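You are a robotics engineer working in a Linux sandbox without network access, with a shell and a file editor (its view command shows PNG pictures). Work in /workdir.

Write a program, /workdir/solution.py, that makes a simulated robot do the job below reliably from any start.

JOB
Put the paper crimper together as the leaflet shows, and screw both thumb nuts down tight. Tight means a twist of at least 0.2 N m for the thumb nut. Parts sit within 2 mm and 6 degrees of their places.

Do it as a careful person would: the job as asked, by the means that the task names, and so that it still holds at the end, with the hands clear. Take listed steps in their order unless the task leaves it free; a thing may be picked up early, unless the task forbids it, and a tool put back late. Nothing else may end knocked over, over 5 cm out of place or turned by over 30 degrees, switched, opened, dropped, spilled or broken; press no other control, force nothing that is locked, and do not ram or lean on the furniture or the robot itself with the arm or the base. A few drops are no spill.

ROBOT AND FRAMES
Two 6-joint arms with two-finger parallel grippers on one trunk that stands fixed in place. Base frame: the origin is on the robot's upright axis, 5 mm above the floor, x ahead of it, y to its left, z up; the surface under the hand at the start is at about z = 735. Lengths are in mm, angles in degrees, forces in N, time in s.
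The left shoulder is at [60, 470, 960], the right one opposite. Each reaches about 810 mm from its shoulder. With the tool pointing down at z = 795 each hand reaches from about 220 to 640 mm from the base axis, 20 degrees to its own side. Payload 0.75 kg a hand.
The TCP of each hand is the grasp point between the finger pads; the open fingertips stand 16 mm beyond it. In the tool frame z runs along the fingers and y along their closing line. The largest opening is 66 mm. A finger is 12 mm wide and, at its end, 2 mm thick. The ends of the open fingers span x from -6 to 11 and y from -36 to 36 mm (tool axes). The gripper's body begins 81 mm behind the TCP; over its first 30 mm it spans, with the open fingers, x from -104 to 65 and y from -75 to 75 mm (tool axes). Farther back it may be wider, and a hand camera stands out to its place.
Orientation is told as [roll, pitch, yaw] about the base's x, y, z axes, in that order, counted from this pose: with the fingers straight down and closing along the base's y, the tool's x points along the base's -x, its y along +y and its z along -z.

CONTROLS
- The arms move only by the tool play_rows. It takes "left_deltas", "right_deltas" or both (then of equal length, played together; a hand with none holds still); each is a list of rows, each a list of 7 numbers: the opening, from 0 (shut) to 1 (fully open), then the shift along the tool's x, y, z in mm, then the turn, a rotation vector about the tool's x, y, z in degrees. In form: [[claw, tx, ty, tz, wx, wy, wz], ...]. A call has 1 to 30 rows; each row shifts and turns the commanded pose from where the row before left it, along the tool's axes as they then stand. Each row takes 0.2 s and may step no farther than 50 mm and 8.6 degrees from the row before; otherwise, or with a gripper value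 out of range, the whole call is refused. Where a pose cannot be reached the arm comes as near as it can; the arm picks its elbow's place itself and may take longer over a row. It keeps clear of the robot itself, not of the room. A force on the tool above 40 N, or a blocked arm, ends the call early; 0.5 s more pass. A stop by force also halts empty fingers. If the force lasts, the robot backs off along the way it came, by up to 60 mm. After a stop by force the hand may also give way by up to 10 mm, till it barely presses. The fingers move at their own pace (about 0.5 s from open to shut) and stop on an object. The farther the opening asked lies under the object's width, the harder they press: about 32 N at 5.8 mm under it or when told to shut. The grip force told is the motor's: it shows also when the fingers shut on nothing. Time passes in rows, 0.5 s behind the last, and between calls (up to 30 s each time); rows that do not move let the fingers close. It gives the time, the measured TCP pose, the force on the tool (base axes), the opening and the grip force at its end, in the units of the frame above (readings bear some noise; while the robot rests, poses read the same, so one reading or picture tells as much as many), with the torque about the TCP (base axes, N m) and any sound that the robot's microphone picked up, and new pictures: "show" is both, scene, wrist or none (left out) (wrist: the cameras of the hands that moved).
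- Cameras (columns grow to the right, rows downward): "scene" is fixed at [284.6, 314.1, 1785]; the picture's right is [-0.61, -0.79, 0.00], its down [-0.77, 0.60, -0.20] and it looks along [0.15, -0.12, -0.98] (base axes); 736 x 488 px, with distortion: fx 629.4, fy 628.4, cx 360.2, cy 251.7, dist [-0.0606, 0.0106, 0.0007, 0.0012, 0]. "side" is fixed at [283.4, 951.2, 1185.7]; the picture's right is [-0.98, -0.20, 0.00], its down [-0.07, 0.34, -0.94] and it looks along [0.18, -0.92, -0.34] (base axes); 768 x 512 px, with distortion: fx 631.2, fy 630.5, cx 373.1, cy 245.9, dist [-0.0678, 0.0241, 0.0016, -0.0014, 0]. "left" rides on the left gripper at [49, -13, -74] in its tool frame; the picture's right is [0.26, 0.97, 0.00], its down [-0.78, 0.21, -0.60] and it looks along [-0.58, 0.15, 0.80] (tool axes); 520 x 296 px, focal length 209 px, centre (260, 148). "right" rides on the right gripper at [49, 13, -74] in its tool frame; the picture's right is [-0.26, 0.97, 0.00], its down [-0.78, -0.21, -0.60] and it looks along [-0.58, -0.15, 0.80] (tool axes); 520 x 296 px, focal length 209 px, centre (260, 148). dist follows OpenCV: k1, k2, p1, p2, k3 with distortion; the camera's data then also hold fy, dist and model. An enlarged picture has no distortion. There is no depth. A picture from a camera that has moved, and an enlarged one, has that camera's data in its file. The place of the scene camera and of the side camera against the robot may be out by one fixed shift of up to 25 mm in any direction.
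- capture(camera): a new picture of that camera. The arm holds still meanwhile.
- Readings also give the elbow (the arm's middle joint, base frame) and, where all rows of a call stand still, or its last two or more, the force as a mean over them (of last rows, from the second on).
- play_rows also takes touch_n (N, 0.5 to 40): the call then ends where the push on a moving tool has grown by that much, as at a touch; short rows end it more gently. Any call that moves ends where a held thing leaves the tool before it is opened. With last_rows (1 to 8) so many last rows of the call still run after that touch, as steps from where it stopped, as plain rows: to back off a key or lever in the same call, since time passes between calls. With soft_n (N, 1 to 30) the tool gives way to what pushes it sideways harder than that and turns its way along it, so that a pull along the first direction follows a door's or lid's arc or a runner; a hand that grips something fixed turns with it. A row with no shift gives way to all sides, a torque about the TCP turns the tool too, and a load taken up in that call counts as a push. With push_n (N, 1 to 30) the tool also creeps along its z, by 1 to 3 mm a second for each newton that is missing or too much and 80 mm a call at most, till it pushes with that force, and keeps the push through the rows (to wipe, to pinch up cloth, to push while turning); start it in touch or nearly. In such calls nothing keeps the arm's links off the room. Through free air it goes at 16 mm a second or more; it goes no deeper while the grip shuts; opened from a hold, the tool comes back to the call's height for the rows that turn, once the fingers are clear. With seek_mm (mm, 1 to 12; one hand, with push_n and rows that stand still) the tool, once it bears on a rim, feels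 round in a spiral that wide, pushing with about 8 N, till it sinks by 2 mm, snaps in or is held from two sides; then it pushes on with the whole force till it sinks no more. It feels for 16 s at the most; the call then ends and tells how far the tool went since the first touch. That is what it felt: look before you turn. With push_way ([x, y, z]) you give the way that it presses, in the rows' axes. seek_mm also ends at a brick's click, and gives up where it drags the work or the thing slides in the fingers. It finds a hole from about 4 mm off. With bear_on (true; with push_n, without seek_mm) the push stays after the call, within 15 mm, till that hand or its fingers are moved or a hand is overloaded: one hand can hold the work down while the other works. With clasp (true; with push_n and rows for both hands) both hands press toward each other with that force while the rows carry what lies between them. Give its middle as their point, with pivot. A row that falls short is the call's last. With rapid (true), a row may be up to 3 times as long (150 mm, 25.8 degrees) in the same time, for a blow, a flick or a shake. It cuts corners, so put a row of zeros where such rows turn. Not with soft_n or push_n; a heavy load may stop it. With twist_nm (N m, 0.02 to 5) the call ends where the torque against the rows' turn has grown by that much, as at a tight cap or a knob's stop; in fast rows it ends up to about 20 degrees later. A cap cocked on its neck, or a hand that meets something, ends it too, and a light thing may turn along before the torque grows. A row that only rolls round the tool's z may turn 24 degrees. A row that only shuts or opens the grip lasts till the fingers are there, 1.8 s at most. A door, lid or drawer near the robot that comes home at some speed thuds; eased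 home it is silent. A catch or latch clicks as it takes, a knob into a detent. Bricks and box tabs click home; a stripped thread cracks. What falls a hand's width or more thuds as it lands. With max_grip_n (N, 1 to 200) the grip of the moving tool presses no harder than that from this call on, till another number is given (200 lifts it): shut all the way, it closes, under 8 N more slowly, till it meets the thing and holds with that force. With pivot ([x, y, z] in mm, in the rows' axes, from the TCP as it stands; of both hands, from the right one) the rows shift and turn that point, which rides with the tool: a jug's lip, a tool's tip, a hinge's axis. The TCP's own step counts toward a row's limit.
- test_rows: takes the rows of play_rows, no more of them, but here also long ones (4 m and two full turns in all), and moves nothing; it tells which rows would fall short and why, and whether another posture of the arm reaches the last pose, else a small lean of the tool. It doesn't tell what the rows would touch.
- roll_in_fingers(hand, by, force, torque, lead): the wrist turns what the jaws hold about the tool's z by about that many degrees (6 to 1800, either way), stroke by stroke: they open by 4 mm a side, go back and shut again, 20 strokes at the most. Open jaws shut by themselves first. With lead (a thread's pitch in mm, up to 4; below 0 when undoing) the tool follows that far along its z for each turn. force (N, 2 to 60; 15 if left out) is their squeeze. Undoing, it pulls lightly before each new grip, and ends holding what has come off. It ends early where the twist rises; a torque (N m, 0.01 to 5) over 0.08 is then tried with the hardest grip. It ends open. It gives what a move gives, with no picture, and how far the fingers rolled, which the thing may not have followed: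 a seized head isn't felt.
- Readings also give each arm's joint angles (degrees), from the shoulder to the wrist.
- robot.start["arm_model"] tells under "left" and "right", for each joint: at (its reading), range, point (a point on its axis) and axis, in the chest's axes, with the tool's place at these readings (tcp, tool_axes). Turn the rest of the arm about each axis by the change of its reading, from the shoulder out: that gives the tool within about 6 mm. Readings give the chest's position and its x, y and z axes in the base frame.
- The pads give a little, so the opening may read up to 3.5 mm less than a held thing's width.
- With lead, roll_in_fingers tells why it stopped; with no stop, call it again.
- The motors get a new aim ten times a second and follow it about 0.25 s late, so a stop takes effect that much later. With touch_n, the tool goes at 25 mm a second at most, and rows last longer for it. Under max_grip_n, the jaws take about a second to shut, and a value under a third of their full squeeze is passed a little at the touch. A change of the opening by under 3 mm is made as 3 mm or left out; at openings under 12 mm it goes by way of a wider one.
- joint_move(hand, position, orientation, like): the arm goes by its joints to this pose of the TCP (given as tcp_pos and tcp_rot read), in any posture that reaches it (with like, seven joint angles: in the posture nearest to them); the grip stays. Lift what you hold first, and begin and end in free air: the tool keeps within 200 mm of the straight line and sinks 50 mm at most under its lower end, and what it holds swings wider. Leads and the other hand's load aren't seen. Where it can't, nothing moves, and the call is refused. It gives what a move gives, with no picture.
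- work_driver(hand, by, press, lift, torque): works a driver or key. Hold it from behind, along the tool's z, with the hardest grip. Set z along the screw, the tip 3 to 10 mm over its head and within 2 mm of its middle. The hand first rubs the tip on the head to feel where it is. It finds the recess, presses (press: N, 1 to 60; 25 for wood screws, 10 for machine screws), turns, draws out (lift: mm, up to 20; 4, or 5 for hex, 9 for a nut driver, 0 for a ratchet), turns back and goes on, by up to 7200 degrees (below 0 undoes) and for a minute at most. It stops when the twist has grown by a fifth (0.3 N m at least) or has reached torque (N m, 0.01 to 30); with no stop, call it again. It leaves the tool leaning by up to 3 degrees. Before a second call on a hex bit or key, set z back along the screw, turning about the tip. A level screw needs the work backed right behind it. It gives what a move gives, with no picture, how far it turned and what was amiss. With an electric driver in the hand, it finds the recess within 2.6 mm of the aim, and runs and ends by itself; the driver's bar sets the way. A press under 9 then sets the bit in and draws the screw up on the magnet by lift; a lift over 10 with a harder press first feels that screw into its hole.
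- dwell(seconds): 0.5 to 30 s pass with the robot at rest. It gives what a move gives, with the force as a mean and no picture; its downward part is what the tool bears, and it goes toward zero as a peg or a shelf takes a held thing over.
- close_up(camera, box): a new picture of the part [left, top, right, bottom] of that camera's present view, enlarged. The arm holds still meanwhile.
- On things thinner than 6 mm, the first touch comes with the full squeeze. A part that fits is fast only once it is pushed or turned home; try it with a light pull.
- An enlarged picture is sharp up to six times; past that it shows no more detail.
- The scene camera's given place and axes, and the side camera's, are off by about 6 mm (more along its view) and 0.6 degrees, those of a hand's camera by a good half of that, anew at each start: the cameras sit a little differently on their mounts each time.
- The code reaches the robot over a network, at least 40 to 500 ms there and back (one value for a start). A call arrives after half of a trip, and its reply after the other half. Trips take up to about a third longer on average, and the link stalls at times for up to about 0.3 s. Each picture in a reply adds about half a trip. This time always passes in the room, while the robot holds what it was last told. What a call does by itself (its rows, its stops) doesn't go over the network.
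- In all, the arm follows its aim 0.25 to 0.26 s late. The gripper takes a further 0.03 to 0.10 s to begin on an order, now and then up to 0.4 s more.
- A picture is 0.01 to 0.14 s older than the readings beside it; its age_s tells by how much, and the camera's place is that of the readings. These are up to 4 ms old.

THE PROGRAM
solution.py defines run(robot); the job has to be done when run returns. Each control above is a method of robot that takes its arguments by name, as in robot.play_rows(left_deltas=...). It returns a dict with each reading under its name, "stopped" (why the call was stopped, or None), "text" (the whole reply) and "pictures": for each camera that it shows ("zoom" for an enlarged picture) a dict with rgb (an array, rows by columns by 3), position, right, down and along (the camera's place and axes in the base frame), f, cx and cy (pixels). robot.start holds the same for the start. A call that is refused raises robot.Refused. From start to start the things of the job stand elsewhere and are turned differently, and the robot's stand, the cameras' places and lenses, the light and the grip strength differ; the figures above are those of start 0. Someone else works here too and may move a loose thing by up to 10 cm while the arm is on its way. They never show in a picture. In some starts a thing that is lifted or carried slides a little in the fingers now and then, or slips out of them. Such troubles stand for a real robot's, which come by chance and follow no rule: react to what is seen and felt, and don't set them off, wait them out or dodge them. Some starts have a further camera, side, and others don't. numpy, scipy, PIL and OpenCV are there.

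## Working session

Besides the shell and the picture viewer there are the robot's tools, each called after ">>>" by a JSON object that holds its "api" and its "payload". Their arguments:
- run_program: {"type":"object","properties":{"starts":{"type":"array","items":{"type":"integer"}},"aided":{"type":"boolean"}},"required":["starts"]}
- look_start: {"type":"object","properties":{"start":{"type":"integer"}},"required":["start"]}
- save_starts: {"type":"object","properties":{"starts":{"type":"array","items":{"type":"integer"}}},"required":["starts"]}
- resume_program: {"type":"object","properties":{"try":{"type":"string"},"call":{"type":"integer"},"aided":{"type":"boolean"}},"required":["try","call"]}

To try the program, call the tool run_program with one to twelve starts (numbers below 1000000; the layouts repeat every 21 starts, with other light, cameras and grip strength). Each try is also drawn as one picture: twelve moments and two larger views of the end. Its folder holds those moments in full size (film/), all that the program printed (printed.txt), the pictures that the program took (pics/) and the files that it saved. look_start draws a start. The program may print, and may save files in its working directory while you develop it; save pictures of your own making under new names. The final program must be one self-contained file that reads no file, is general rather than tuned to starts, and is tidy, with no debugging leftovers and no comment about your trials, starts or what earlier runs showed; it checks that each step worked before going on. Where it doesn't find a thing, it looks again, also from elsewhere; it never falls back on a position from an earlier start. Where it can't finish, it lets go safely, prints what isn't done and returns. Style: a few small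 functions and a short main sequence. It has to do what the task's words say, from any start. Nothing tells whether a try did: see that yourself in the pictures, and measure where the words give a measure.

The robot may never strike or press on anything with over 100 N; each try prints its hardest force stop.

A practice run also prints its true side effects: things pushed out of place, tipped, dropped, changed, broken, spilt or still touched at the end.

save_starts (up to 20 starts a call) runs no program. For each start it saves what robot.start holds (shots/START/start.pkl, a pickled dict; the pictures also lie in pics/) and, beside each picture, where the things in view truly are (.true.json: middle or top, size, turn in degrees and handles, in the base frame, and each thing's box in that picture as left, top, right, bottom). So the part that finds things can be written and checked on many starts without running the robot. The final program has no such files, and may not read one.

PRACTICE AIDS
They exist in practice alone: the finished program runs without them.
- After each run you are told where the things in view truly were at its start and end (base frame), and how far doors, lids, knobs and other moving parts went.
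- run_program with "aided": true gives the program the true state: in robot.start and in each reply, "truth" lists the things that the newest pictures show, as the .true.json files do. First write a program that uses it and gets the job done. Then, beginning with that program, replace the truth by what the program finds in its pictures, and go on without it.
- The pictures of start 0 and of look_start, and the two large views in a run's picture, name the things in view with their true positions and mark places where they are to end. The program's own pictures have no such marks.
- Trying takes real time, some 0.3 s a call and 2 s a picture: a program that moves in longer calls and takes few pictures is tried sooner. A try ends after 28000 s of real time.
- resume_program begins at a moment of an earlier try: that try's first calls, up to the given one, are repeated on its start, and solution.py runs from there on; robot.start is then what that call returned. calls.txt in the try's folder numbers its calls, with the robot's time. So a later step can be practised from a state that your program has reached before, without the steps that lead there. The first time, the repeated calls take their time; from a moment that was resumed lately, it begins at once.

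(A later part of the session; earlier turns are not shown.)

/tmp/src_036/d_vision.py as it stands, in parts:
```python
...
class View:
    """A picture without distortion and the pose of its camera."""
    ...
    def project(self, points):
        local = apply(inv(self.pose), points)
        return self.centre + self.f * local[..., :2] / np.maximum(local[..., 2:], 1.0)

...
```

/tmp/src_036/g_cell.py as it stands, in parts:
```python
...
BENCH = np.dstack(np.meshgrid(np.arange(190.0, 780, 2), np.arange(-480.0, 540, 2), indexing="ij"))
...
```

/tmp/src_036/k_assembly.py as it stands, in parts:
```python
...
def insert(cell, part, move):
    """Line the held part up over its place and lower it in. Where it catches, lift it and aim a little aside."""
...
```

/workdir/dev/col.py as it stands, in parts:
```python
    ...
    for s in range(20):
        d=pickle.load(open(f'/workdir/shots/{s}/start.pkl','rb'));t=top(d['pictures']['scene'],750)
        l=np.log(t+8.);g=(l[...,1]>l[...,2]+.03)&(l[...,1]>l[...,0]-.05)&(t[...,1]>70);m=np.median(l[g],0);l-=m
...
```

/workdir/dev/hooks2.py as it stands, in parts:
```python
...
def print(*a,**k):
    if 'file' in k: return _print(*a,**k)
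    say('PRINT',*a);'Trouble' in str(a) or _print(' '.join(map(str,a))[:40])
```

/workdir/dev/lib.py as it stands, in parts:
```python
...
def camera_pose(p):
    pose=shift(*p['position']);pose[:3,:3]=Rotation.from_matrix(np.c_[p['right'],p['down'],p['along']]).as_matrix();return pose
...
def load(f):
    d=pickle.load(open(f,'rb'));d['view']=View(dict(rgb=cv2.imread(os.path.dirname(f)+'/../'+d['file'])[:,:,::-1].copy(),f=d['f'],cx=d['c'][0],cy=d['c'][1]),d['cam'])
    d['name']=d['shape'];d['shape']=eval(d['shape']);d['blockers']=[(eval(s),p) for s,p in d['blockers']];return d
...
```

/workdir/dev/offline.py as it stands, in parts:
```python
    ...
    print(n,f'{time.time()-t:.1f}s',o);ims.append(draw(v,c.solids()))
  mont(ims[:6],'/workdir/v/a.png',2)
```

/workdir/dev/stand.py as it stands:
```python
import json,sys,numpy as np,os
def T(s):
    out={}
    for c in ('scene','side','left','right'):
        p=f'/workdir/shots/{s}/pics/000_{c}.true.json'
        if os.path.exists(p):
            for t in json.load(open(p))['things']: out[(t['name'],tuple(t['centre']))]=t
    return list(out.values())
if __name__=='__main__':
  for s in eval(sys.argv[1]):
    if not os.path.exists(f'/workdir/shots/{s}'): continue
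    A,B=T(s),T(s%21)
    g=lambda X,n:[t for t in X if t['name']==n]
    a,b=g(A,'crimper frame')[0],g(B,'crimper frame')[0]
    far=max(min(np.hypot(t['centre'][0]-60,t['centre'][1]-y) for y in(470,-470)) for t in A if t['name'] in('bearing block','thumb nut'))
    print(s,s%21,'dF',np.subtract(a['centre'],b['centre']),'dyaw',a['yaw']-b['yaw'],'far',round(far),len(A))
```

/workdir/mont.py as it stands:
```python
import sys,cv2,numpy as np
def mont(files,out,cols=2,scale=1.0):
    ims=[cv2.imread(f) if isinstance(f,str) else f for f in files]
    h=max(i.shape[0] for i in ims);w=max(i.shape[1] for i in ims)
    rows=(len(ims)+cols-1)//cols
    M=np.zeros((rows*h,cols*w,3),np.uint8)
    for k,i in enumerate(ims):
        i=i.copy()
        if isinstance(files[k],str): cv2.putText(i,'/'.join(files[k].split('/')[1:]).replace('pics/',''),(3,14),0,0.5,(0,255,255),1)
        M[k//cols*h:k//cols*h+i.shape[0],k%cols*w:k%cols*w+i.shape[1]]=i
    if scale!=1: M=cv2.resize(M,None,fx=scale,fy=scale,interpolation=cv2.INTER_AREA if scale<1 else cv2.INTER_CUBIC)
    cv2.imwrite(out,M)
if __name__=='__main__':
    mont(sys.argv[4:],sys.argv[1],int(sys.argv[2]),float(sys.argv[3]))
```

>>> {"api": "save_starts", "payload": {"starts": [1008,1009,1010,1011,1012,1013,1014,1015,1016,1017,1018,1019,1020,1021,1022,1023,1024,1025,1026,1027]}}

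```text
shots/1008: start.pkl, pics/000_scene.true.json, pics/000_right.true.json, pics/000_left.true.json, pics/000_side.true.json
shots/1009: start.pkl, pics/000_scene.true.json, pics/000_right.true.json, pics/000_left.true.json, pics/000_side.true.json
shots/1010: start.pkl, pics/000_scene.true.json, pics/000_right.true.json, pics/000_left.true.json, pics/000_side.true.json
shots/1011: start.pkl, pics/000_scene.true.json, pics/000_right.true.json, pics/000_left.true.json, pics/000_side.true.json
shots/1012: start.pkl, pics/000_scene.true.json, pics/000_right.true.json, pics/000_left.true.json, pics/000_side.true.json
shots/1013: start.pkl, pics/000_scene.true.json, pics/000_right.true.json, pics/000_left.true.json, pics/000_side.true.json
shots/1014: start.pkl, pics/000_scene.true.json, pics/000_right.true.json, pics/000_left.true.json, pics/000_side.true.json
shots/1015: start.pkl, pics/000_scene.true.json, pics/000_right.true.json, pics/000_left.true.json, pics/000_side.true.json
shots/1016: start.pkl, pics/000_scene.true.json, pics/000_right.true.json, pics/000_left.true.json, pics/000_side.true.json
shots/1017: start.pkl, pics/000_scene.true.json, pics/000_right.true.json, pics/000_left.true.json, pics/000_side.true.json
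shots/1018: start.pkl, pics/000_scene.true.json, pics/000_right.true.json, pics/000_left.true.json, pics/000_side.true.json
shots/1019: start.pkl, pics/000_scene.true.json, pics/000_right.true.json, pics/000_left.true.json, pics/000_side.true.json
shots/1020: start.pkl, pics/000_scene.true.json, pics/000_right.true.json, pics/000_left.true.json, pics/000_side.true.json
shots/1021: start.pkl, pics/000_scene.true.json, pics/000_right.true.json, pics/000_left.true.json, pics/000_side.true.json
shots/1022: start.pkl, pics/000_scene.true.json, pics/000_right.true.json, pics/000_left.true.json, pics/000_side.true.json
shots/1023: start.pkl, pics/000_scene.true.json, pics/000_right.true.json, pics/000_left.true.json, pics/000_side.true.json
shots/1024: start.pkl, pics/000_scene.true.json, pics/000_right.true.json, pics/000_left.true.json, pics/000_side.true.json
shots/1025: start.pkl, pics/000_scene.true.json, pics/000_right.true.json, pics/000_left.true.json, pics/000_side.true.json
shots/1026: start.pkl, pics/000_scene.true.json, pics/000_right.true.json, pics/000_left.true.json, pics/000_side.true.json
shots/1027: start.pkl, pics/000_scene.true.json, pics/000_right.true.json, pics/000_left.true.json, pics/000_side.true.json
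```

>>> {"api": "save_starts", "payload": {"starts": [1029,1030,1031,1032,1033,1034,1035,1036,1037,1038,1039,1040,1041,1042,1043,1044,1045,1046,1047,1048]}}

```text
shots/1029: start.pkl, pics/000_scene.true.json, pics/000_right.true.json, pics/000_left.true.json, pics/000_side.true.json
shots/1030: start.pkl, pics/000_scene.true.json, pics/000_right.true.json, pics/000_left.true.json, pics/000_side.true.json
shots/1031: start.pkl, pics/000_scene.true.json, pics/000_right.true.json, pics/000_left.true.json, pics/000_side.true.json
shots/1032: start.pkl, pics/000_scene.true.json, pics/000_right.true.json, pics/000_left.true.json, pics/000_side.true.json
shots/1033: start.pkl, pics/000_scene.true.json, pics/000_right.true.json, pics/000_left.true.json, pics/000_side.true.json
shots/1034: start.pkl, pics/000_scene.true.json, pics/000_right.true.json, pics/000_left.true.json, pics/000_side.true.json
shots/1035: start.pkl, pics/000_scene.true.json, pics/000_right.true.json, pics/000_left.true.json, pics/000_side.true.json
shots/1036: start.pkl, pics/000_scene.true.json, pics/000_right.true.json, pics/000_left.true.json, pics/000_side.true.json
shots/1037: start.pkl, pics/000_scene.true.json, pics/000_right.true.json, pics/000_left.true.json, pics/000_side.true.json
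shots/1038: start.pkl, pics/000_scene.true.json, pics/000_right.true.json, pics/000_left.true.json, pics/000_side.true.json
shots/1039: start.pkl, pics/000_scene.true.json, pics/000_right.true.json, pics/000_left.true.json, pics/000_side.true.json
shots/1040: start.pkl, pics/000_scene.true.json, pics/000_right.true.json, pics/000_left.true.json, pics/000_side.true.json
shots/1041: start.pkl, pics/000_scene.true.json, pics/000_right.true.json, pics/000_left.true.json, pics/000_side.true.json
shots/1042: start.pkl, pics/000_scene.true.json, pics/000_right.true.json, pics/000_left.true.json, pics/000_side.true.json
shots/1043: start.pkl, pics/000_scene.true.json, pics/000_right.true.json, pics/000_left.true.json, pics/000_side.true.json
shots/1044: start.pkl, pics/000_scene.true.json, pics/000_right.true.json, pics/000_left.true.json, pics/000_side.true.json
shots/1045: start.pkl, pics/000_scene.true.json, pics/000_right.true.json, pics/000_left.true.json, pics/000_side.true.json
shots/1046: start.pkl, pics/000_scene.true.json, pics/000_right.true.json, pics/000_left.true.json, pics/000_side.true.json
shots/1047: start.pkl, pics/000_scene.true.json, pics/000_right.true.json, pics/000_left.true.json, pics/000_side.true.json
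shots/1048: start.pkl, pics/000_scene.true.json, pics/000_right.true.json, pics/000_left.true.json, pics/000_side.true.json
```

>>> {"api": "save_starts", "payload": {"starts": [1050,1051,1052,1053,1054,1055,1056,1057,1058,1059,1060,1061,1062,1063,1064,1065,1066,1067,1068,1069]}}

```text
shots/1050: start.pkl, pics/000_scene.true.json, pics/000_right.true.json, pics/000_left.true.json, pics/000_side.true.json
shots/1051: start.pkl, pics/000_scene.true.json, pics/000_right.true.json, pics/000_left.true.json, pics/000_side.true.json
shots/1052: start.pkl, pics/000_scene.true.json, pics/000_right.true.json, pics/000_left.true.json, pics/000_side.true.json
shots/1053: start.pkl, pics/000_scene.true.json, pics/000_right.true.json, pics/000_left.true.json, pics/000_side.true.json
shots/1054: start.pkl, pics/000_scene.true.json, pics/000_right.true.json, pics/000_left.true.json, pics/000_side.true.json
shots/1055: start.pkl, pics/000_scene.true.json, pics/000_right.true.json, pics/000_left.true.json, pics/000_side.true.json
shots/1056: start.pkl, pics/000_scene.true.json, pics/000_right.true.json, pics/000_left.true.json, pics/000_side.true.json
shots/1057: start.pkl, pics/000_scene.true.json, pics/000_right.true.json, pics/000_left.true.json, pics/000_side.true.json
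shots/1058: start.pkl, pics/000_scene.true.json, pics/000_right.true.json, pics/000_left.true.json, pics/000_side.true.json
shots/1059: start.pkl, pics/000_scene.true.json, pics/000_right.true.json, pics/000_left.true.json, pics/000_side.true.json
shots/1060: start.pkl, pics/000_scene.true.json, pics/000_right.true.json, pics/000_left.true.json, pics/000_side.true.json
shots/1061: start.pkl, pics/000_scene.true.json, pics/000_right.true.json, pics/000_left.true.json, pics/000_side.true.json
shots/1062: start.pkl, pics/000_scene.true.json, pics/000_right.true.json, pics/000_left.true.json, pics/000_side.true.json
shots/1063: start.pkl, pics/000_scene.true.json, pics/000_right.true.json, pics/000_left.true.json, pics/000_side.true.json
shots/1064: start.pkl, pics/000_scene.true.json, pics/000_right.true.json, pics/000_left.true.json, pics/000_side.true.json
shots/1065: start.pkl, pics/000_scene.true.json, pics/000_right.true.json, pics/000_left.true.json, pics/000_side.true.json
shots/1066: start.pkl, pics/000_scene.true.json, pics/000_right.true.json, pics/000_left.true.json, pics/000_side.true.json
shots/1067: start.pkl, pics/000_scene.true.json, pics/000_right.true.json, pics/000_left.true.json, pics/000_side.true.json
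shots/1068: start.pkl, pics/000_scene.true.json, pics/000_right.true.json, pics/000_left.true.json, pics/000_side.true.json
shots/1069: start.pkl, pics/000_scene.true.json, pics/000_right.true.json, pics/000_left.true.json, pics/000_side.true.json
```

>>> {"api": "save_starts", "payload": {"starts": [1071,1072,1073,1074,1075,1076,1077,1078,1079,1080,1081,1082,1083,1084,1085,1086,1087,1088,1089,1090]}}

```text
shots/1071: start.pkl, pics/000_scene.true.json, pics/000_right.true.json, pics/000_left.true.json, pics/000_side.true.json
shots/1072: start.pkl, pics/000_scene.true.json, pics/000_right.true.json, pics/000_left.true.json, pics/000_side.true.json
shots/1073: start.pkl, pics/000_scene.true.json, pics/000_right.true.json, pics/000_left.true.json, pics/000_side.true.json
shots/1074: start.pkl, pics/000_scene.true.json, pics/000_right.true.json, pics/000_left.true.json, pics/000_side.true.json
shots/1075: start.pkl, pics/000_scene.true.json, pics/000_right.true.json, pics/000_left.true.json, pics/000_side.true.json
shots/1076: start.pkl, pics/000_scene.true.json, pics/000_right.true.json, pics/000_left.true.json, pics/000_side.true.json
shots/1077: start.pkl, pics/000_scene.true.json, pics/000_right.true.json, pics/000_left.true.json, pics/000_side.true.json
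shots/1078: start.pkl, pics/000_scene.true.json, pics/000_right.true.json, pics/000_left.true.json, pics/000_side.true.json
shots/1079: start.pkl, pics/000_scene.true.json, pics/000_right.true.json, pics/000_left.true.json, pics/000_side.true.json
shots/1080: start.pkl, pics/000_scene.true.json, pics/000_right.true.json, pics/000_left.true.json, pics/000_side.true.json
shots/1081: start.pkl, pics/000_scene.true.json, pics/000_right.true.json, pics/000_left.true.json, pics/000_side.true.json
shots/1082: start.pkl, pics/000_scene.true.json, pics/000_right.true.json, pics/000_left.true.json, pics/000_side.true.json
shots/1083: start.pkl, pics/000_scene.true.json, pics/000_right.true.json, pics/000_left.true.json, pics/000_side.true.json
shots/1084: start.pkl, pics/000_scene.true.json, pics/000_right.true.json, pics/000_left.true.json, pics/000_side.true.json
shots/1085: start.pkl, pics/000_scene.true.json, pics/000_right.true.json, pics/000_left.true.json, pics/000_side.true.json
shots/1086: start.pkl, pics/000_scene.true.json, pics/000_right.true.json, pics/000_left.true.json, pics/000_side.true.json
shots/1087: start.pkl, pics/000_scene.true.json, pics/000_right.true.json, pics/000_left.true.json, pics/000_side.true.json
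shots/1088: start.pkl, pics/000_scene.true.json, pics/000_right.true.json, pics/000_left.true.json, pics/000_side.true.json
shots/1089: start.pkl, pics/000_scene.true.json, pics/000_right.true.json, pics/000_left.true.json, pics/000_side.true.json
shots/1090: start.pkl, pics/000_scene.true.json, pics/000_right.true.json, pics/000_left.true.json, pics/000_side.true.json
```

>>> {"api": "save_starts", "payload": {"starts": [1092,1093,1094,1095,1096,1097,1098,1099,1100,1101,1102,1103,1104,1105,1106,1107,1108,1109,1110,1111]}}

```text
shots/1092: start.pkl, pics/000_scene.true.json, pics/000_right.true.json, pics/000_left.true.json, pics/000_side.true.json
shots/1093: start.pkl, pics/000_scene.true.json, pics/000_right.true.json, pics/000_left.true.json, pics/000_side.true.json
shots/1094: start.pkl, pics/000_scene.true.json, pics/000_right.true.json, pics/000_left.true.json, pics/000_side.true.json
shots/1095: start.pkl, pics/000_scene.true.json, pics/000_right.true.json, pics/000_left.true.json, pics/000_side.true.json
shots/1096: start.pkl, pics/000_scene.true.json, pics/000_right.true.json, pics/000_left.true.json, pics/000_side.true.json
shots/1097: start.pkl, pics/000_scene.true.json, pics/000_right.true.json, pics/000_left.true.json, pics/000_side.true.json
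shots/1098: start.pkl, pics/000_scene.true.json, pics/000_right.true.json, pics/000_left.true.json, pics/000_side.true.json
shots/1099: start.pkl, pics/000_scene.true.json, pics/000_right.true.json, pics/000_left.true.json, pics/000_side.true.json
shots/1100: start.pkl, pics/000_scene.true.json, pics/000_right.true.json, pics/000_left.true.json, pics/000_side.true.json
shots/1101: start.pkl, pics/000_scene.true.json, pics/000_right.true.json, pics/000_left.true.json, pics/000_side.true.json
shots/1102: start.pkl, pics/000_scene.true.json, pics/000_right.true.json, pics/000_left.true.json, pics/000_side.true.json
shots/1103: start.pkl, pics/000_scene.true.json, pics/000_right.true.json, pics/000_left.true.json, pics/000_side.true.json
shots/1104: start.pkl, pics/000_scene.true.json, pics/000_right.true.json, pics/000_left.true.json, pics/000_side.true.json
shots/1105: start.pkl, pics/000_scene.true.json, pics/000_right.true.json, pics/000_left.true.json, pics/000_side.true.json
shots/1106: start.pkl, pics/000_scene.true.json, pics/000_right.true.json, pics/000_left.true.json, pics/000_side.true.json
shots/1107: start.pkl, pics/000_scene.true.json, pics/000_right.true.json, pics/000_left.true.json, pics/000_side.true.json
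shots/1108: start.pkl, pics/000_scene.true.json, pics/000_right.true.json, pics/000_left.true.json, pics/000_side.true.json
shots/1109: start.pkl, pics/000_scene.true.json, pics/000_right.true.json, pics/000_left.true.json, pics/000_side.true.json
shots/1110: start.pkl, pics/000_scene.true.json, pics/000_right.true.json, pics/000_left.true.json, pics/000_side.true.json
shots/1111: start.pkl, pics/000_scene.true.json, pics/000_right.true.json, pics/000_left.true.json, pics/000_side.true.json
```

```bash
cd /workdir && sed -i 's/^    print(s,s%21/    if abs(np.subtract(a["centre"],b["centre"])[:2]).max()>3 or abs(a["yaw"]-b["yaw"])>2: print(s,s%21/' dev/stand.py && python dev/stand.py 'range(1008,1112)'
```

```text
1012 4 dF [50. 51.  3.] dyaw 0.0 far 562 9
1033 4 dF [50. 51.  0.] dyaw 0.0 far 562 9
1045 16 dF [ -4. -99.   5.] dyaw 0.0 far 577 9
1054 4 dF [50. 51.  4.] dyaw 0.0 far 562 9
1066 16 dF [ -4. -99.   6.] dyaw 0.0 far 577 9
1075 4 dF [50. 51.  6.] dyaw 0.0 far 562 9
1096 4 dF [50. 51.  4.] dyaw 0.0 far 562 9
1108 16 dF [ -4. -99.   6.] dyaw 0.0 far 577 9
```

```bash
cd /workdir && cat src/a_geometry.py src/c_models.py src/d_vision.py | grep -v '^\s*$' ; cat dev/lib.py
```

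```text
"""Assemble the paper crimper: two rollers, two bearing blocks, the top plate and two thumb nuts.
Every part is located by fitting the edges of its model to enlarged pictures. The hand camera sees
the held part and its place together, so the arm's own errors drop out of the alignment.
Poses are 4 x 4 matrices in mm; angles are in degrees.
"""
from contextlib import suppress
from dataclasses import dataclass, replace
from itertools import islice, product
import cv2
import numpy as np
from numpy.linalg import inv, norm
from scipy.optimize import least_squares
from scipy.spatial import ConvexHull
from scipy.spatial.transform import Rotation
# ---------------------------------------------------------------- poses
LEVEL, DOWN = np.eye(4), np.diag([-1.0, 1.0, -1.0, 1.0])
UP = np.array([0.0, 0.0, 1.0])
def shift(x=0.0, y=0.0, z=0.0):
    pose = np.eye(4)
    pose[:3, 3] = x, y, z
    return pose
def turn(x=0.0, y=0.0, z=0.0):
    pose = np.eye(4)
    pose[:3, :3] = cv2.Rodrigues(np.radians([x, y, z]))[0]
    return pose
def from_step(step):
    return shift(*step[:3]) @ turn(*step[3:])
def to_step(pose):
    return np.r_[pose[:3, 3], Rotation.from_matrix(pose[:3, :3]).as_rotvec(degrees=True)]
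def apply(pose, points):
    return np.asarray(points, float) @ pose[:3, :3].T + pose[:3, 3]
def unit(vectors):
    return vectors / np.maximum(norm(vectors, axis=-1, keepdims=True), 1e-9)
def angle(a, b):
    return np.degrees(np.arccos(np.clip(unit(a) @ unit(b), -1, 1)))
def heading(vector):
    return np.degrees(np.arctan2(vector[1], vector[0]))
def placed(pose, position):
    return shift(*position - pose[:3, 3]) @ pose
def levelled(pose):
    return shift(*pose[:3, 3]) @ turn(z=heading(pose[:, 0]))
def between(start, end, share):
    return start @ from_step(share * to_step(inv(start) @ end))
class Trouble(Exception):
    """A step did not work."""
# ---------------------------------------------------------------- the parts and the gripper
POST_TOP = 98.0
STUDS = [(40.0, 19.0), (-40.0, -19.0)]
THREAD = 6.0
TIP = np.array([3.15, 0.0, 16.0])
FULL_OPENING = 66.0
def frame_shape():
    bodies = [np.vstack([lathe([(12, 0.7), (12, 16.6), (10.8, 17.9)], x, y)
                         for x, y in product((-67.8, 67.8), (-42.8, 42.8))])]
    for x, y in STUDS:
        xs = (x - 6, x + 6)
        bodies += [np.vstack([box(xs, (5.33 * s, 28 * s), (17.9, 94)), box(xs, (7.3 * s, 28 * s), [POST_TOP])])
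                   for s in (-1, 1)]
        bodies += [box(xs, (-5.33, 5.33), (17.9, 42)),
                   lathe([(3, POST_TOP), (3, 116.8), (1.8, 118)], x, y),
                   lathe([(2.85, POST_TOP), (2.85, 102.8), (2, 104)], x, -y)]
    return Shape(bodies, 1.0)
def roller_shape(knob):
    bodies = [spindle([(13.9, -29.3), (14.8, -28.4), (14.8, 28.4), (13.9, 29.3)])]
    for s in (-1, 1):
        bodies += [spindle([(6.4, 29.3 * s), (6.4, 32.3 * s), (5.35, 33.3 * s)]),
                   spindle([(5, 33.3 * s), (5, 54 if knob and s > 0 else 50 * s)])]
    return Shape(bodies + knob * [spindle([(19.3, 54), (20.8, 55.5), (20.8, 69.5), (19.3, 71)])], 1.0,
                 rough=0.5, shiny=True)
def block_shape():
    web = np.vstack([box((-6.4, 6.4), (-5, 5), (-6.7, 8)), box((-6.4, 6.4), (-4, 4), [-8])])
    flanges = [np.vstack([box((6.4 * s, 9.83 * s), (-11, 11), (-2.5, 8)), box((7.55 * s, 9.83 * s), (-11, 11), [-4.9])])
               for s in (-1, 1)]
    return Shape([web] + flanges, 0.5)
def plate_shape(z=0.0, under=()):
    rims = [(ring(3.35, z + 4 * s, x, y), UP * s) for x, y, s in product((-40, 40), (-19, 19), (-1, 1))]
    return Shape([box((-55, 55), (-27, 27), (z - 4, z + 4)), *under], 0.8, rims)
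def nut_shape():
    bodies = [lathe([(12.03, 8), (13.1, 7), (13.1, -1), (12.03, -2)]), lathe([(7, -2), (7, -8)])]
    return Shape(bodies, 0.5, [(ring(3.25, 8), UP), (ring(3.25, -8), -UP), (ring(4.1, -8), -UP)], rough=0.25)
def board_shape(cradle_top):
    bodies = [box((-135, 135), (-110, 110), (0, 8))]
    bodies += [box((x - 3, x + 3), (-90, -54), (4, 20)) for x in (-90, -40)]
    bodies += [lathe([(3, 4), (3, 16)], x, -72) for x in (55, 105)]
    for x, y in product((-110, -30), (59, -6)):
        bodies += [box((x - 4, x + 4), (y + low, y + high), (4, top))
                   for low, high, top in ((-15, -9, cradle_top), (-9, 9, 27), (9, 15, cradle_top))]
    return Shape(bodies, 1.0, top=8.1)
def finger_shape(side):
    waist = box((-16.8, 15.6), (4.2, 22.1), [-25])
    wedge = np.vstack([box((-1.8, 8.1), (0, 2.07), [16]), waist])
    knuckle = np.vstack([waist, box((-25, 25), (6, 28), [-40]), box((-25, 29), (7, 28), [-50]),
                         box((-20, 22), (9, 28), [-65])])
    return Shape([wedge * (1, side, 1), knuckle * (1, side, 1)], 0.5)
FRAME, BLOCK, PLATE, NUT = frame_shape(), block_shape(), plate_shape(), nut_shape()
DRIVE_ROLLER, UPPER_ROLLER = roller_shape(knob=True), roller_shape(knob=False)
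CLOSED_FRAME = plate_shape(POST_TOP + 4, FRAME.bodies)
BOARD, BOARD_AS_SUPPORT = board_shape(cradle_top=39), board_shape(cradle_top=27)
LEAFLET = Shape([np.vstack([box((-210, 210), (0, 193), [0]), box((-210, 210), [193], [265])])], 3.0)
PEDESTAL = Shape([box((-100, 195), (-700, 700), (600, 840))], 8.0)
FINGERS = {side: finger_shape(side) for side in (-1, 1)}
HAND_BODY = Shape([box((-32, 32), (-77, 77), (-115, -62)), box((-36, 36), (-46, 46), (-235, -115)),
                   box((-112, -32), (-30, 30), (-140, -75)), box((32, 70), (-30, 30), (-100, -64))], 1.5)
def fingers(tool, opening):
    return [(shape, tool @ shift(y=side * opening / 2)) for side, shape in FINGERS.items()]
# ---------------------------------------------------------------- pictures and edge fitting
class View:
    """A picture without distortion and the pose of its camera."""
    def __init__(self, picture, pose):
        self.rgb, self.pose, self.f = picture["rgb"], pose, picture["f"]
        self.centre = np.array([picture["cx"], picture["cy"]]) - 0.5
        self.size = np.array(self.rgb.shape[1::-1])
        self.slopes = {}
    def project(self, points):
        local = apply(inv(self.pose), points)
        return self.centre + self.f * local[..., :2] / np.maximum(local[..., 2:], 1.0)
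    def contains(self, pixels, margin=3):
        return ((pixels > margin) & (pixels < self.size - 1 - margin)).all(-1)
    def contrast(self, pixels, normals, blur, shiny):
        """The relative change of colour across the normals at rows of pixels; on shiny things, mostly of hue."""
        if (blur, shiny) not in self.slopes:
            smooth = cv2.GaussianBlur(self.rgb.astype(np.float32), (0, 0), blur)
            if shiny:
                grey = smooth.mean(2, keepdims=True) + 12
                smooth = 30 * ((smooth + 12) / grey) ** 2 * grey ** 0.3
            level = cv2.GaussianBlur(smooth, (0, 0), 4 * blur + 4) + 25
            self.slopes[blur, shiny] = [cv2.Sobel(smooth, -1, *order) * (0.3 * (blur + 0.5)) / level
                                        for order in ((1, 0), (0, 1))]
        gx, gy = (cv2.remap(g, pixels.astype(np.float32), None, cv2.INTER_LINEAR) for g in self.slopes[blur, shiny])
        nx, ny = normals.T[:, :, None, None].astype(np.float32)
        return np.maximum(norm(gx * nx + gy * ny, axis=-1) - norm(gx * ny - gy * nx, axis=-1), 0)
def outline(view, shape, pose, blockers=(), most=500):
    """The shape's visible edge points, with their pixels and their normals in the picture."""
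    eye = view.pose[:3, 3]
    points, tangents = shape.edges_seen(apply(inv(pose), eye))
    world = apply(pose, points)
    pixels = view.project(world)
    keep = view.contains(pixels)
    for other, other_pose in blockers:
        keep[keep] = ~other.hides(apply(inv(other_pose), world[keep]), apply(inv(other_pose), eye))
    index = np.flatnonzero(keep)
    index = index[np.linspace(0, len(index) - 1, min(most, len(index))).astype(int)]
    along = unit(view.project(apply(pose, points[index] + 0.1 * tangents[index])) - pixels[index])
    return points[index], pixels[index], along[:, ::-1] * (1, -1)
def share_in_view(view, shape, pose, blockers):
    whole = len(shape.edges_seen(apply(inv(pose), view.pose[:3, 3]))[0])
    return len(outline(view, shape, pose, blockers, whole)[0]) / max(whole, 1)
def nearest_edges(view, pixels, normals, reach, shiny):
    """For each pixel, the offset along its normal to the likeliest edge, and that edge's weight."""
    blur = 0.8 if reach < 8 else 1.6
    offsets = np.linspace(-reach - 1, reach + 1, 2 * int((reach + 1) / (0.6 * blur)) + 1)
    profile = view.contrast(pixels[:, None] + offsets[:, None] * normals[:, None], normals, blur, shiny)
    before, peak, after = profile[:, :-2], profile[:, 1:-1], profile[:, 2:]
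    weight = peak ** 2 / (peak ** 2 + 0.05 ** 2) * ((peak >= before) & (peak > after))
    top = np.arange(len(pixels)), (weight * peak ** 0.3 * np.exp(-(offsets[1:-1] / reach) ** 2)).argmax(1)
    beside = (after - before)[top] / (2 * (2 * peak - before - after)[top] + 1e-9)
    return offsets[1:-1][top[1]] + np.clip(beside, -0.5, 0.5) * (offsets[1] - offsets[0]), weight[top]
def edge_terms(view, shape, pose, blockers, reach):
    """Linear equations for a small step of the pose that brings its edges onto those of the picture."""
    points, pixels, normals = outline(view, shape, pose, blockers)
    if len(points) < 8:
        return np.zeros((0, 6)), np.zeros(0), np.zeros(0)
    relative = inv(view.pose) @ pose
    local = apply(relative, points)
    pull = np.c_[normals, -(normals * local[:, :2]).sum(1) / local[:, 2]] * view.f / local[:, 2:]
    pull = pull @ relative[:3, :3]
    return np.c_[pull, np.radians(np.cross(points, pull))], *nearest_edges(view, pixels, normals, reach, shape.shiny)
def fit(view, shape, guess, blockers=(), reaches=(12, 8, 5, 3, 2, 2), slack=(10, 10), plane=LEVEL):
    """Refine a pose that may be off by slack (mm, degrees). Gives it with the share of its edges found.
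    Reflections would lead the fit of a shiny shape astray, so that one only moves in the given plane.
    """
    pose, score = guess, 0.0
    freedom = np.repeat(slack, 3) * ((1, 1, 0.001, 0.001, 0.001, 1) if shape.shiny else 1)
    scaled = np.kron(np.eye(2), (inv(plane) @ guess)[:3, :3]) / freedom[:, None]
    prior = scaled.T @ scaled
    grain = max(1.0, shape.rough * view.f / norm((guess - view.pose)[:3, 3]))
    for reach in np.add(reaches, 2 * grain - 2):
        slope, offset, weight = edge_terms(view, shape, pose, blockers, reach)
        if len(offset) < 20:
            return guess, 0.0
        step, drift = np.zeros(6), to_step(inv(guess) @ pose)
        for spread in reach * np.array([0.8, 0.5, 0.35, 0.25, 0.25]):
            trust = weight / (1 + ((offset - slope @ step) / spread) ** 2) ** 2 / (2 * reach) ** 2
            step = np.linalg.solve(slope.T * trust @ slope + prior, slope.T * trust @ offset - prior @ drift)
        pose = pose @ from_step(step)
        score = np.mean(weight * np.exp(-((offset - slope @ step) / grain) ** 2 / 2))
    return pose, score
def slide(view, shape, pose, span, blockers=(), plane=LEVEL):
    """Shift a pose in a plane, by span mm at most, to where its edges match best."""
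    points, pixels, normals = outline(view, shape, pose, blockers, most=120)
    if len(points) < 8:
        return pose, 0.0
    axes = plane[:3, :2].T
    rates = np.stack([view.project(apply(pose, points) + axis) - pixels for axis in axes], axis=1)
    scale = norm(rates, axis=2).mean(0).max()
    line = np.linspace(-span, span, 2 * int(min(span * scale / 2.5, 20)) + 3)
    moves = np.array(list(product(line, line)))
    contrast = view.contrast(pixels[:, None] + moves @ rates, normals, 1.6 if span * scale < 60 else 3.0, shape.shiny)
    likeness = (contrast / (contrast + 0.08)).mean(0)
    return shift(*moves[likeness.argmax()] @ axes) @ pose, likeness.max()
def best(scored, count=1):
    return sorted(scored, key=lambda item: -item[1])[:count]
def fullest(view, shape, fits, blockers):
    """The fit that accounts for the most edges: an attitude that shows few of them gets a good score too cheaply."""
    return max(fits, key=lambda each: (each[1] - 0.35) * len(outline(view, shape, each[0], blockers, np.inf)[0]))
def match(view, shape, guesses, span, blockers=(), slack=(10, 10), plane=LEVEL):
    """The best fit from several rough poses."""
    rough = best((slide(view, shape, guess, span, blockers, plane) for guess in guesses), 3 + len(guesses) // 6)
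    fits = [fit(view, shape, pose, blockers, (16, 12, 8, 5, 3, 2, 2), slack, plane) for pose, _ in rough]
    return fullest(view, shape, fits, blockers)
class Camera:
    """A fixed camera, or one that rides on an arm."""
    def __init__(self, robot, name, arm=None):
        self.robot, self.name, self.arm, self.plain = robot, name, arm, robot.start["pictures"][name]
        pose = shift(*self.plain["position"])
        axes = np.c_[self.plain["right"], self.plain["down"], self.plain["along"]]
        pose[:3, :3] = Rotation.from_matrix(axes).as_matrix()
        self.mount = inv(arm.tool) @ pose if arm else pose
    @property
    def pose(self):
        return self.arm.tool @ self.mount if self.arm else self.mount
    @property
    def fingers(self):
        return fingers(self.arm.tool, self.arm.opening) if self.arm else []
    def look(self, points, margin=0.0):
        """An enlarged picture of the points, with margin mm around them."""
        whole = View(self.plain, self.pose)
        around = box((-margin, margin), (-margin, margin), [0]) @ whole.pose[:3, :3].T
        pixels = whole.project(np.reshape(points, (-1, 1, 3)) + around)
        low, high = (np.clip(edge(pixels, axis=(0, 1)), 0, whole.size) for edge in (np.min, np.max))
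        size = whole.size * max(*(high - low) / whole.size, 1 / 6)
        corner = np.clip((low + high - size) / 2, 0, whole.size - size)
        reply = self.robot.close_up(camera=self.name, box=np.r_[corner, corner + size].round().astype(int).tolist())
        return View(reply["pictures"]["zoom"], whole.pose)
import sys,pickle,glob,json,time
sys.path.insert(0,'/workdir')
for _f in sorted(glob.glob('/workdir/src/*.py')): exec(compile(open(_f).read(),_f,'exec'))
from mont import mont
np.set_printoptions(precision=2,suppress=True,linewidth=160)
def draw(view,items,blockers=(),zoom=1,text=''):
    im=cv2.resize(view.rgb[:,:,::-1],None,fx=zoom,fy=zoom,interpolation=cv2.INTER_CUBIC).copy()
    for k,(shape,pose) in enumerate(items):
        _,px,_=outline(view,shape,pose,blockers,most=900)
        for u,v in (px+.5)*zoom-.5: im[int(round(v)),int(round(u))]=[(0,0,255),(255,0,255),(0,255,255),(255,255,0)][k%4]
    cv2.putText(im,text,(3,14),0,.5,(0,255,255))
    return im
def camera_pose(p):
    pose=shift(*p['position']);pose[:3,:3]=Rotation.from_matrix(np.c_[p['right'],p['down'],p['along']]).as_matrix();return pose
import os
def load(f):
    d=pickle.load(open(f,'rb'));d['view']=View(dict(rgb=cv2.imread(os.path.dirname(f)+'/../'+d['file'])[:,:,::-1].copy(),f=d['f'],cx=d['c'][0],cy=d['c'][1]),d['cam'])
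    d['name']=d['shape'];d['shape']=eval(d['shape']);d['blockers']=[(eval(s),p) for s,p in d['blockers']];return d
def card(d,pose=None,text='',w=390):
    pose=d['pose'] if pose is None else pose;v=d['view'];px=v.project(apply(pose,d['shape'].corners));lo,hi=np.clip(px.min(0),0,v.size),np.clip(px.max(0),0,v.size)
    z=float(np.clip(min(w/(hi[0]-lo[0]+40),w*.66/(hi[1]-lo[1]+30)),.3,3));h=int(w*.66)
    im=cv2.warpAffine(v.rgb[:,:,::-1],np.c_[np.eye(2)*z,(w/2,h/2)-z*(lo+hi)/2],(w,h),flags=cv2.INTER_LINEAR)
    for u,y in (outline(v,d['shape'],pose,d['blockers'],most=600)[1]-(lo+hi)/2)*z+(w/2,h/2):
        if 0<=u<w-1 and 0<=y<h-1: im[int(round(y)),int(round(u))]=(255,0,255) if d['name'] in('NUT','DRIVE_ROLLER','BOARD') else (0,0,255)
    cv2.rectangle(im,(0,0),(w,14),0,-1);cv2.putText(im,text,(2,11),0,.4,(0,255,255));return im
def state(f):
    s=pickle.load(open('/workdir/runs/'+f+'.pkl','rb'))
    class R: start={**s['reply'],**s['start'],'pictures':s['plain']}
    c=Cell(R);c.table=s['table'];c.scene.mount=s['scene']
    c.things=[Thing(globals()[k],p,q) for k,p,q in s['things']];c.leaflet,c.frame,c.board=c.things[:3]
    for k,p in s['homes'].items(): c.things[k].slid_from=(p,)
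    for a,v in zip(c.arms,s['arms']): a.errors,a.trim,a.claw,a.command,a.camera.mount,k,a.hold=v;a.load=None if k is None else c.things[k]
    return c
```

```bash
cd /workdir && python - <<'E'
import sys; sys.path.insert(0,'dev')
from stand import T
for s in list(range(20))+[163,214,1045]:
    o=f'{s:3d} '
    for n,k in(('crimper frame','F'),('crimper parts board','Bd'),('crimper leaflet','L'),('bearing block','b'),('thumb nut','n')):
        for t in T(s):
            if t['name']==n: o+=f"{k}({t['centre'][0]:.0f},{t['centre'][1]:.0f}"+(f",{t['yaw']:.0f}" if k in('F','Bd','L') else '')+') '
    print(o)
E
ls dev
```

```text
  0 F(562,288,-94) Bd(506,6,-90) L(793,250,-97) b(497,-111) b(472,-69) n(315,104) n(344,-187) 
  1 F(566,90,-77) Bd(508,-212,-91) b(363,-290) b(491,-258) n(499,-324) n(341,-163) 
  2 F(543,294,-116) Bd(526,15,-86) b(471,-113) b(467,159) n(480,-185) n(303,-14) 
  3 F(489,314,-77) Bd(496,47,-79) b(591,119) b(561,-156) n(439,-158) n(567,22) 
  4 F(490,194,-89) Bd(542,-60,-83) b(255,-48) b(506,-255) n(377,-184) n(451,-309) 
  5 F(455,252,-67) Bd(512,-25,-81) L(770,225,-90) b(509,-235) b(302,-220) n(565,-117) n(502,-95) 
  6 F(471,233,-98) Bd(503,-13,-89) b(337,-28) b(415,-163) n(620,-218) n(622,-85) 
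  7 F(530,258,-77) Bd(514,-40,-87) b(442,-253) b(289,52) n(598,131) n(590,-221) 
  8 F(556,181,-57) Bd(557,-121,-86) b(394,-17) b(690,-183) n(569,-176) n(265,-90) 
  9 F(534,260,-94) Bd(542,14,-83) b(638,-46) b(436,-107) n(548,-167) n(384,105) 
 10 F(547,261,-100) Bd(546,16,-88) L(780,245,-86) b(592,-104) b(295,90) n(499,-194) n(452,-175) 
 11 F(495,152,-100) Bd(497,-95,-86) b(331,-281) b(579,-155) n(474,-160) n(555,-211) 
 12 F(564,242,-87) Bd(537,-27,-83) b(605,-47) b(425,-123) n(345,-219) n(477,-256) 
 13 F(522,234,-90) Bd(570,-75,-94) b(485,104) b(394,-78) n(548,-197) n(637,214) 
 14 F(546,178,-75) Bd(549,-124,-80) L(775,183,-79) b(643,69) b(477,-226) n(418,208) n(643,-236) 
 15 F(532,183,-108) Bd(559,-103,-80) b(391,11) b(311,9) n(677,-196) n(602,-215) 
 16 F(530,115,-86) Bd(556,-128,-92) b(637,-307) b(302,-144) n(282,45) n(453,-267) 
 17 F(520,250,-79) Bd(558,-23,-94) b(649,-179) b(381,47) n(535,-248) n(477,-245) 
 18 F(546,235,-77) Bd(553,-28,-79) b(445,-292) b(515,-135) n(401,-144) n(614,-227) 
 19 F(489,323,-101) Bd(527,26,-87) b(642,164) b(301,107) n(486,-12) n(283,56) 
163 F(427,239,-41) Bd(618,86,-47) b(802,16) b(449,-105) n(302,14) n(643,-86) 
214 F(540,245,-89) Bd(591,-9,-83) b(304,3) b(556,-205) n(426,-133) n(501,-258) 
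1045 F(526,16,-86) Bd(552,-228,-92) b(634,-407) b(299,-244) n(279,-55) n(449,-367) 
__pycache__
amb.py
base0.py
bias.py
brd.py
cal.py
cards.py
col.py
dims.py
dims2.py
ed.py
eye.py
fails.py
fing.py
hooks.py
hooks2.py
kin.py
lag.py
lay.py
lib.py
mc.py
mc2.py
multi.py
noise.py
offline.py
pl2.py
pl3.py
plantest.py
plot.py
plot1.py
pt.sh
rep.py
resight.py
roll.py
rolltune.py
scene.py
scores.py
sh.sh
show.py
slips.py
stand.py
tt.py
x_hand.py
x_nut.py
x_res.py
x_tight.py
```

```bash
cd /workdir && cat dev/offline.py dev/scene.py | head -80; ls runs/036_start163/pics | head -12; cat > dev/wide.py <<'E'
from lib import *
from stand import T
W=np.dstack(np.meshgrid(np.arange(1000.,50,-2.5),np.arange(800.,-800,-2.5),indexing='ij'))
ims=[]
for s in eval(sys.argv[1]):
    st=pickle.load(open(f'/workdir/shots/{s}/start.pkl','rb'));p=st['pictures']['scene'];v=View(p,camera_pose(p))
    im=cv2.remap(v.rgb,v.project(np.insert(W,2,735,axis=2)).astype(np.float32),None,cv2.INTER_LINEAR)[:,:,::-1].copy()
    px=lambda x,y:(int((800-y)/2.5),int((1000-x)/2.5))
    cv2.rectangle(im,px(*BENCH[0,0]),px(*BENCH[-1,-1]),(0,0,255));cv2.putText(im,str(s),(3,14),0,.5,(0,255,255))
    ims.append(im)
cv2.imwrite('/workdir/v/a.png',np.vstack([np.hstack(ims[i:i+2]) for i in range(0,len(ims),2)]))
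E
cd dev && python wide.py '[163,1045,0,1,214,1016]'
```

```text
from lib import *
from col import truth
class Fake:
    def __init__(s,n):
        s.start=pickle.load(open(f'/workdir/shots/{n}/start.pkl','rb'))
    def close_up(s,camera,box):
        p=s.start['pictures'][camera];H,W=p['rgb'].shape[:2];z=min(W/(box[2]-box[0]),2.5);K=np.array([[p['f'],0,p['cx']-.5],[0,p['fy'],p['cy']-.5],[0,0,1]]);f,cx,cy=p['f']*z,(p['cx']-box[0])*z,(p['cy']-box[1])*z
        m=cv2.initUndistortRectifyMap(K,p['dist'],None,np.array([[f,0,cx-.5],[0,f,cy-.5],[0,0,1]]),(int((box[2]-box[0])*z),int((box[3]-box[1])*z)),cv2.CV_32FC1)
        return {'pictures':{'zoom':dict(rgb=cv2.remap(p['rgb'],*m,cv2.INTER_CUBIC),f=f,cx=cx,cy=cy)}}
if __name__=='__main__':
  ims=[]
  for n in map(int,sys.argv[1:]):
    t=time.time();c=Cell(Fake(n));search(c,c.scene);v=c.scene.look(np.insert(BENCH[::20,::20],2,735,axis=2),100);T=truth(n);o=''
    for x in c.things:
        if x.pose is None: o+=f' {x.kind.name[:5]} --';continue
        m=apply(x.pose,np.mean(x.kind.shape.bounds,axis=0));o+=f" {x.kind.name[:5]} {min([norm(m-q['centre']) for q in T if q['name'].endswith(x.kind.name)],default=-1):.0f}"
    print(n,f'{time.time()-t:.1f}s',o);ims.append(draw(v,c.solids()))
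  mont(ims[:6],'/workdir/v/a.png',2)
import sys;sys.path.insert(0,'/workdir/dev')
from lib import *
from collections import defaultdict
N={'FRAME':'frame','BOARD':'board','DRIVE_ROLLER':'drive roller','UPPER_ROLLER':'upper roller','PLATE':'top plate','NUT':'thumb nut','BLOCK':'bearing block'}
def data(pat):
    for D in sorted(glob.glob('/workdir/runs/'+pat)):
        if not os.path.exists(D+'/state_0.pkl'): continue
        T=pickle.load(open(D+'/state_0.pkl','rb'))['reply'].get('truth')
        if not T: continue
        for f in sorted(glob.glob(D+'/dbg/*.pkl')):
            d=pickle.load(open(f,'rb'))
            if d['shape'] not in N: continue
            if d['cam'][2,3]<1500: break
            c=apply(d['pose'],np.mean(eval(d['shape']).bounds,axis=0))
            t=[k for k,t in enumerate(T) if t['name'].endswith(N[d['shape']]) and norm((c-t['centre'])[:2])<42]
            yield D,f,d,(t[0] if t else 99 if d['shape']=='BOARD' else None)
if __name__=='__main__':
    tr,fa=defaultdict(dict),defaultdict(list)
    for D,f,d,k in data(sys.argv[1]):
        if k is None: fa[d['shape']].append(d['score'])
        else: tr[d['shape']][D,k]=max(tr[d['shape']].get((D,k),0),d['score'])
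    for n in N: print(n,len(tr[n]),'true',np.sort(list(tr[n].values()))[:6],'med',np.median(list(tr[n].values())).round(2),'false',-np.sort(-np.array(fa[n]))[:5],len(fa[n]))
000_left.json
000_left.png
000_right.json
000_right.png
000_scene.json
000_scene.png
000_side.json
000_side.png
003_zoom.json
003_zoom.png
005_zoom.json
005_zoom.png
```

View /workdir/v/a.png

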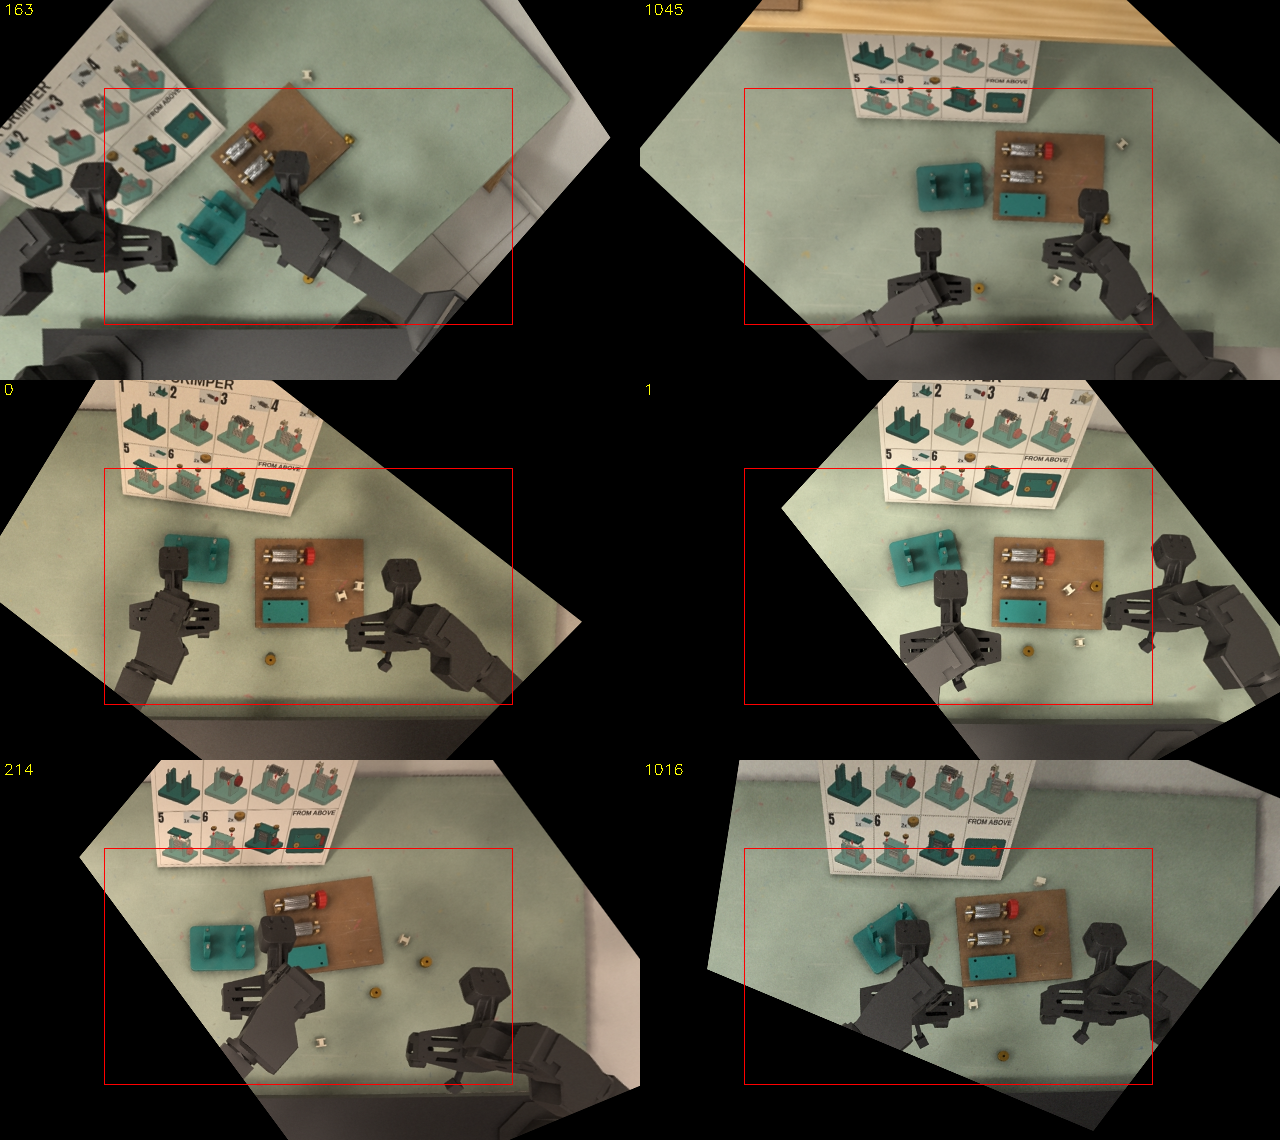

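```bash
cd /workdir && python - <<'E'
import cv2,glob,numpy as np,os
S=[s for s in range(1008,1112) if os.path.exists(f'shots/{s}')]
ims=[]
for s in S:
    im=cv2.resize(cv2.imread(f'shots/{s}/pics/000_side.png'),(160,107),interpolation=cv2.INTER_AREA);cv2.putText(im,str(s),(2,10),0,.35,(0,255,255));ims.append(im)
cv2.imwrite('v/a.png',np.vstack([np.hstack(ims[i:i+10]) for i in range(0,100,10)]))
E
```

```text
(no output)
```

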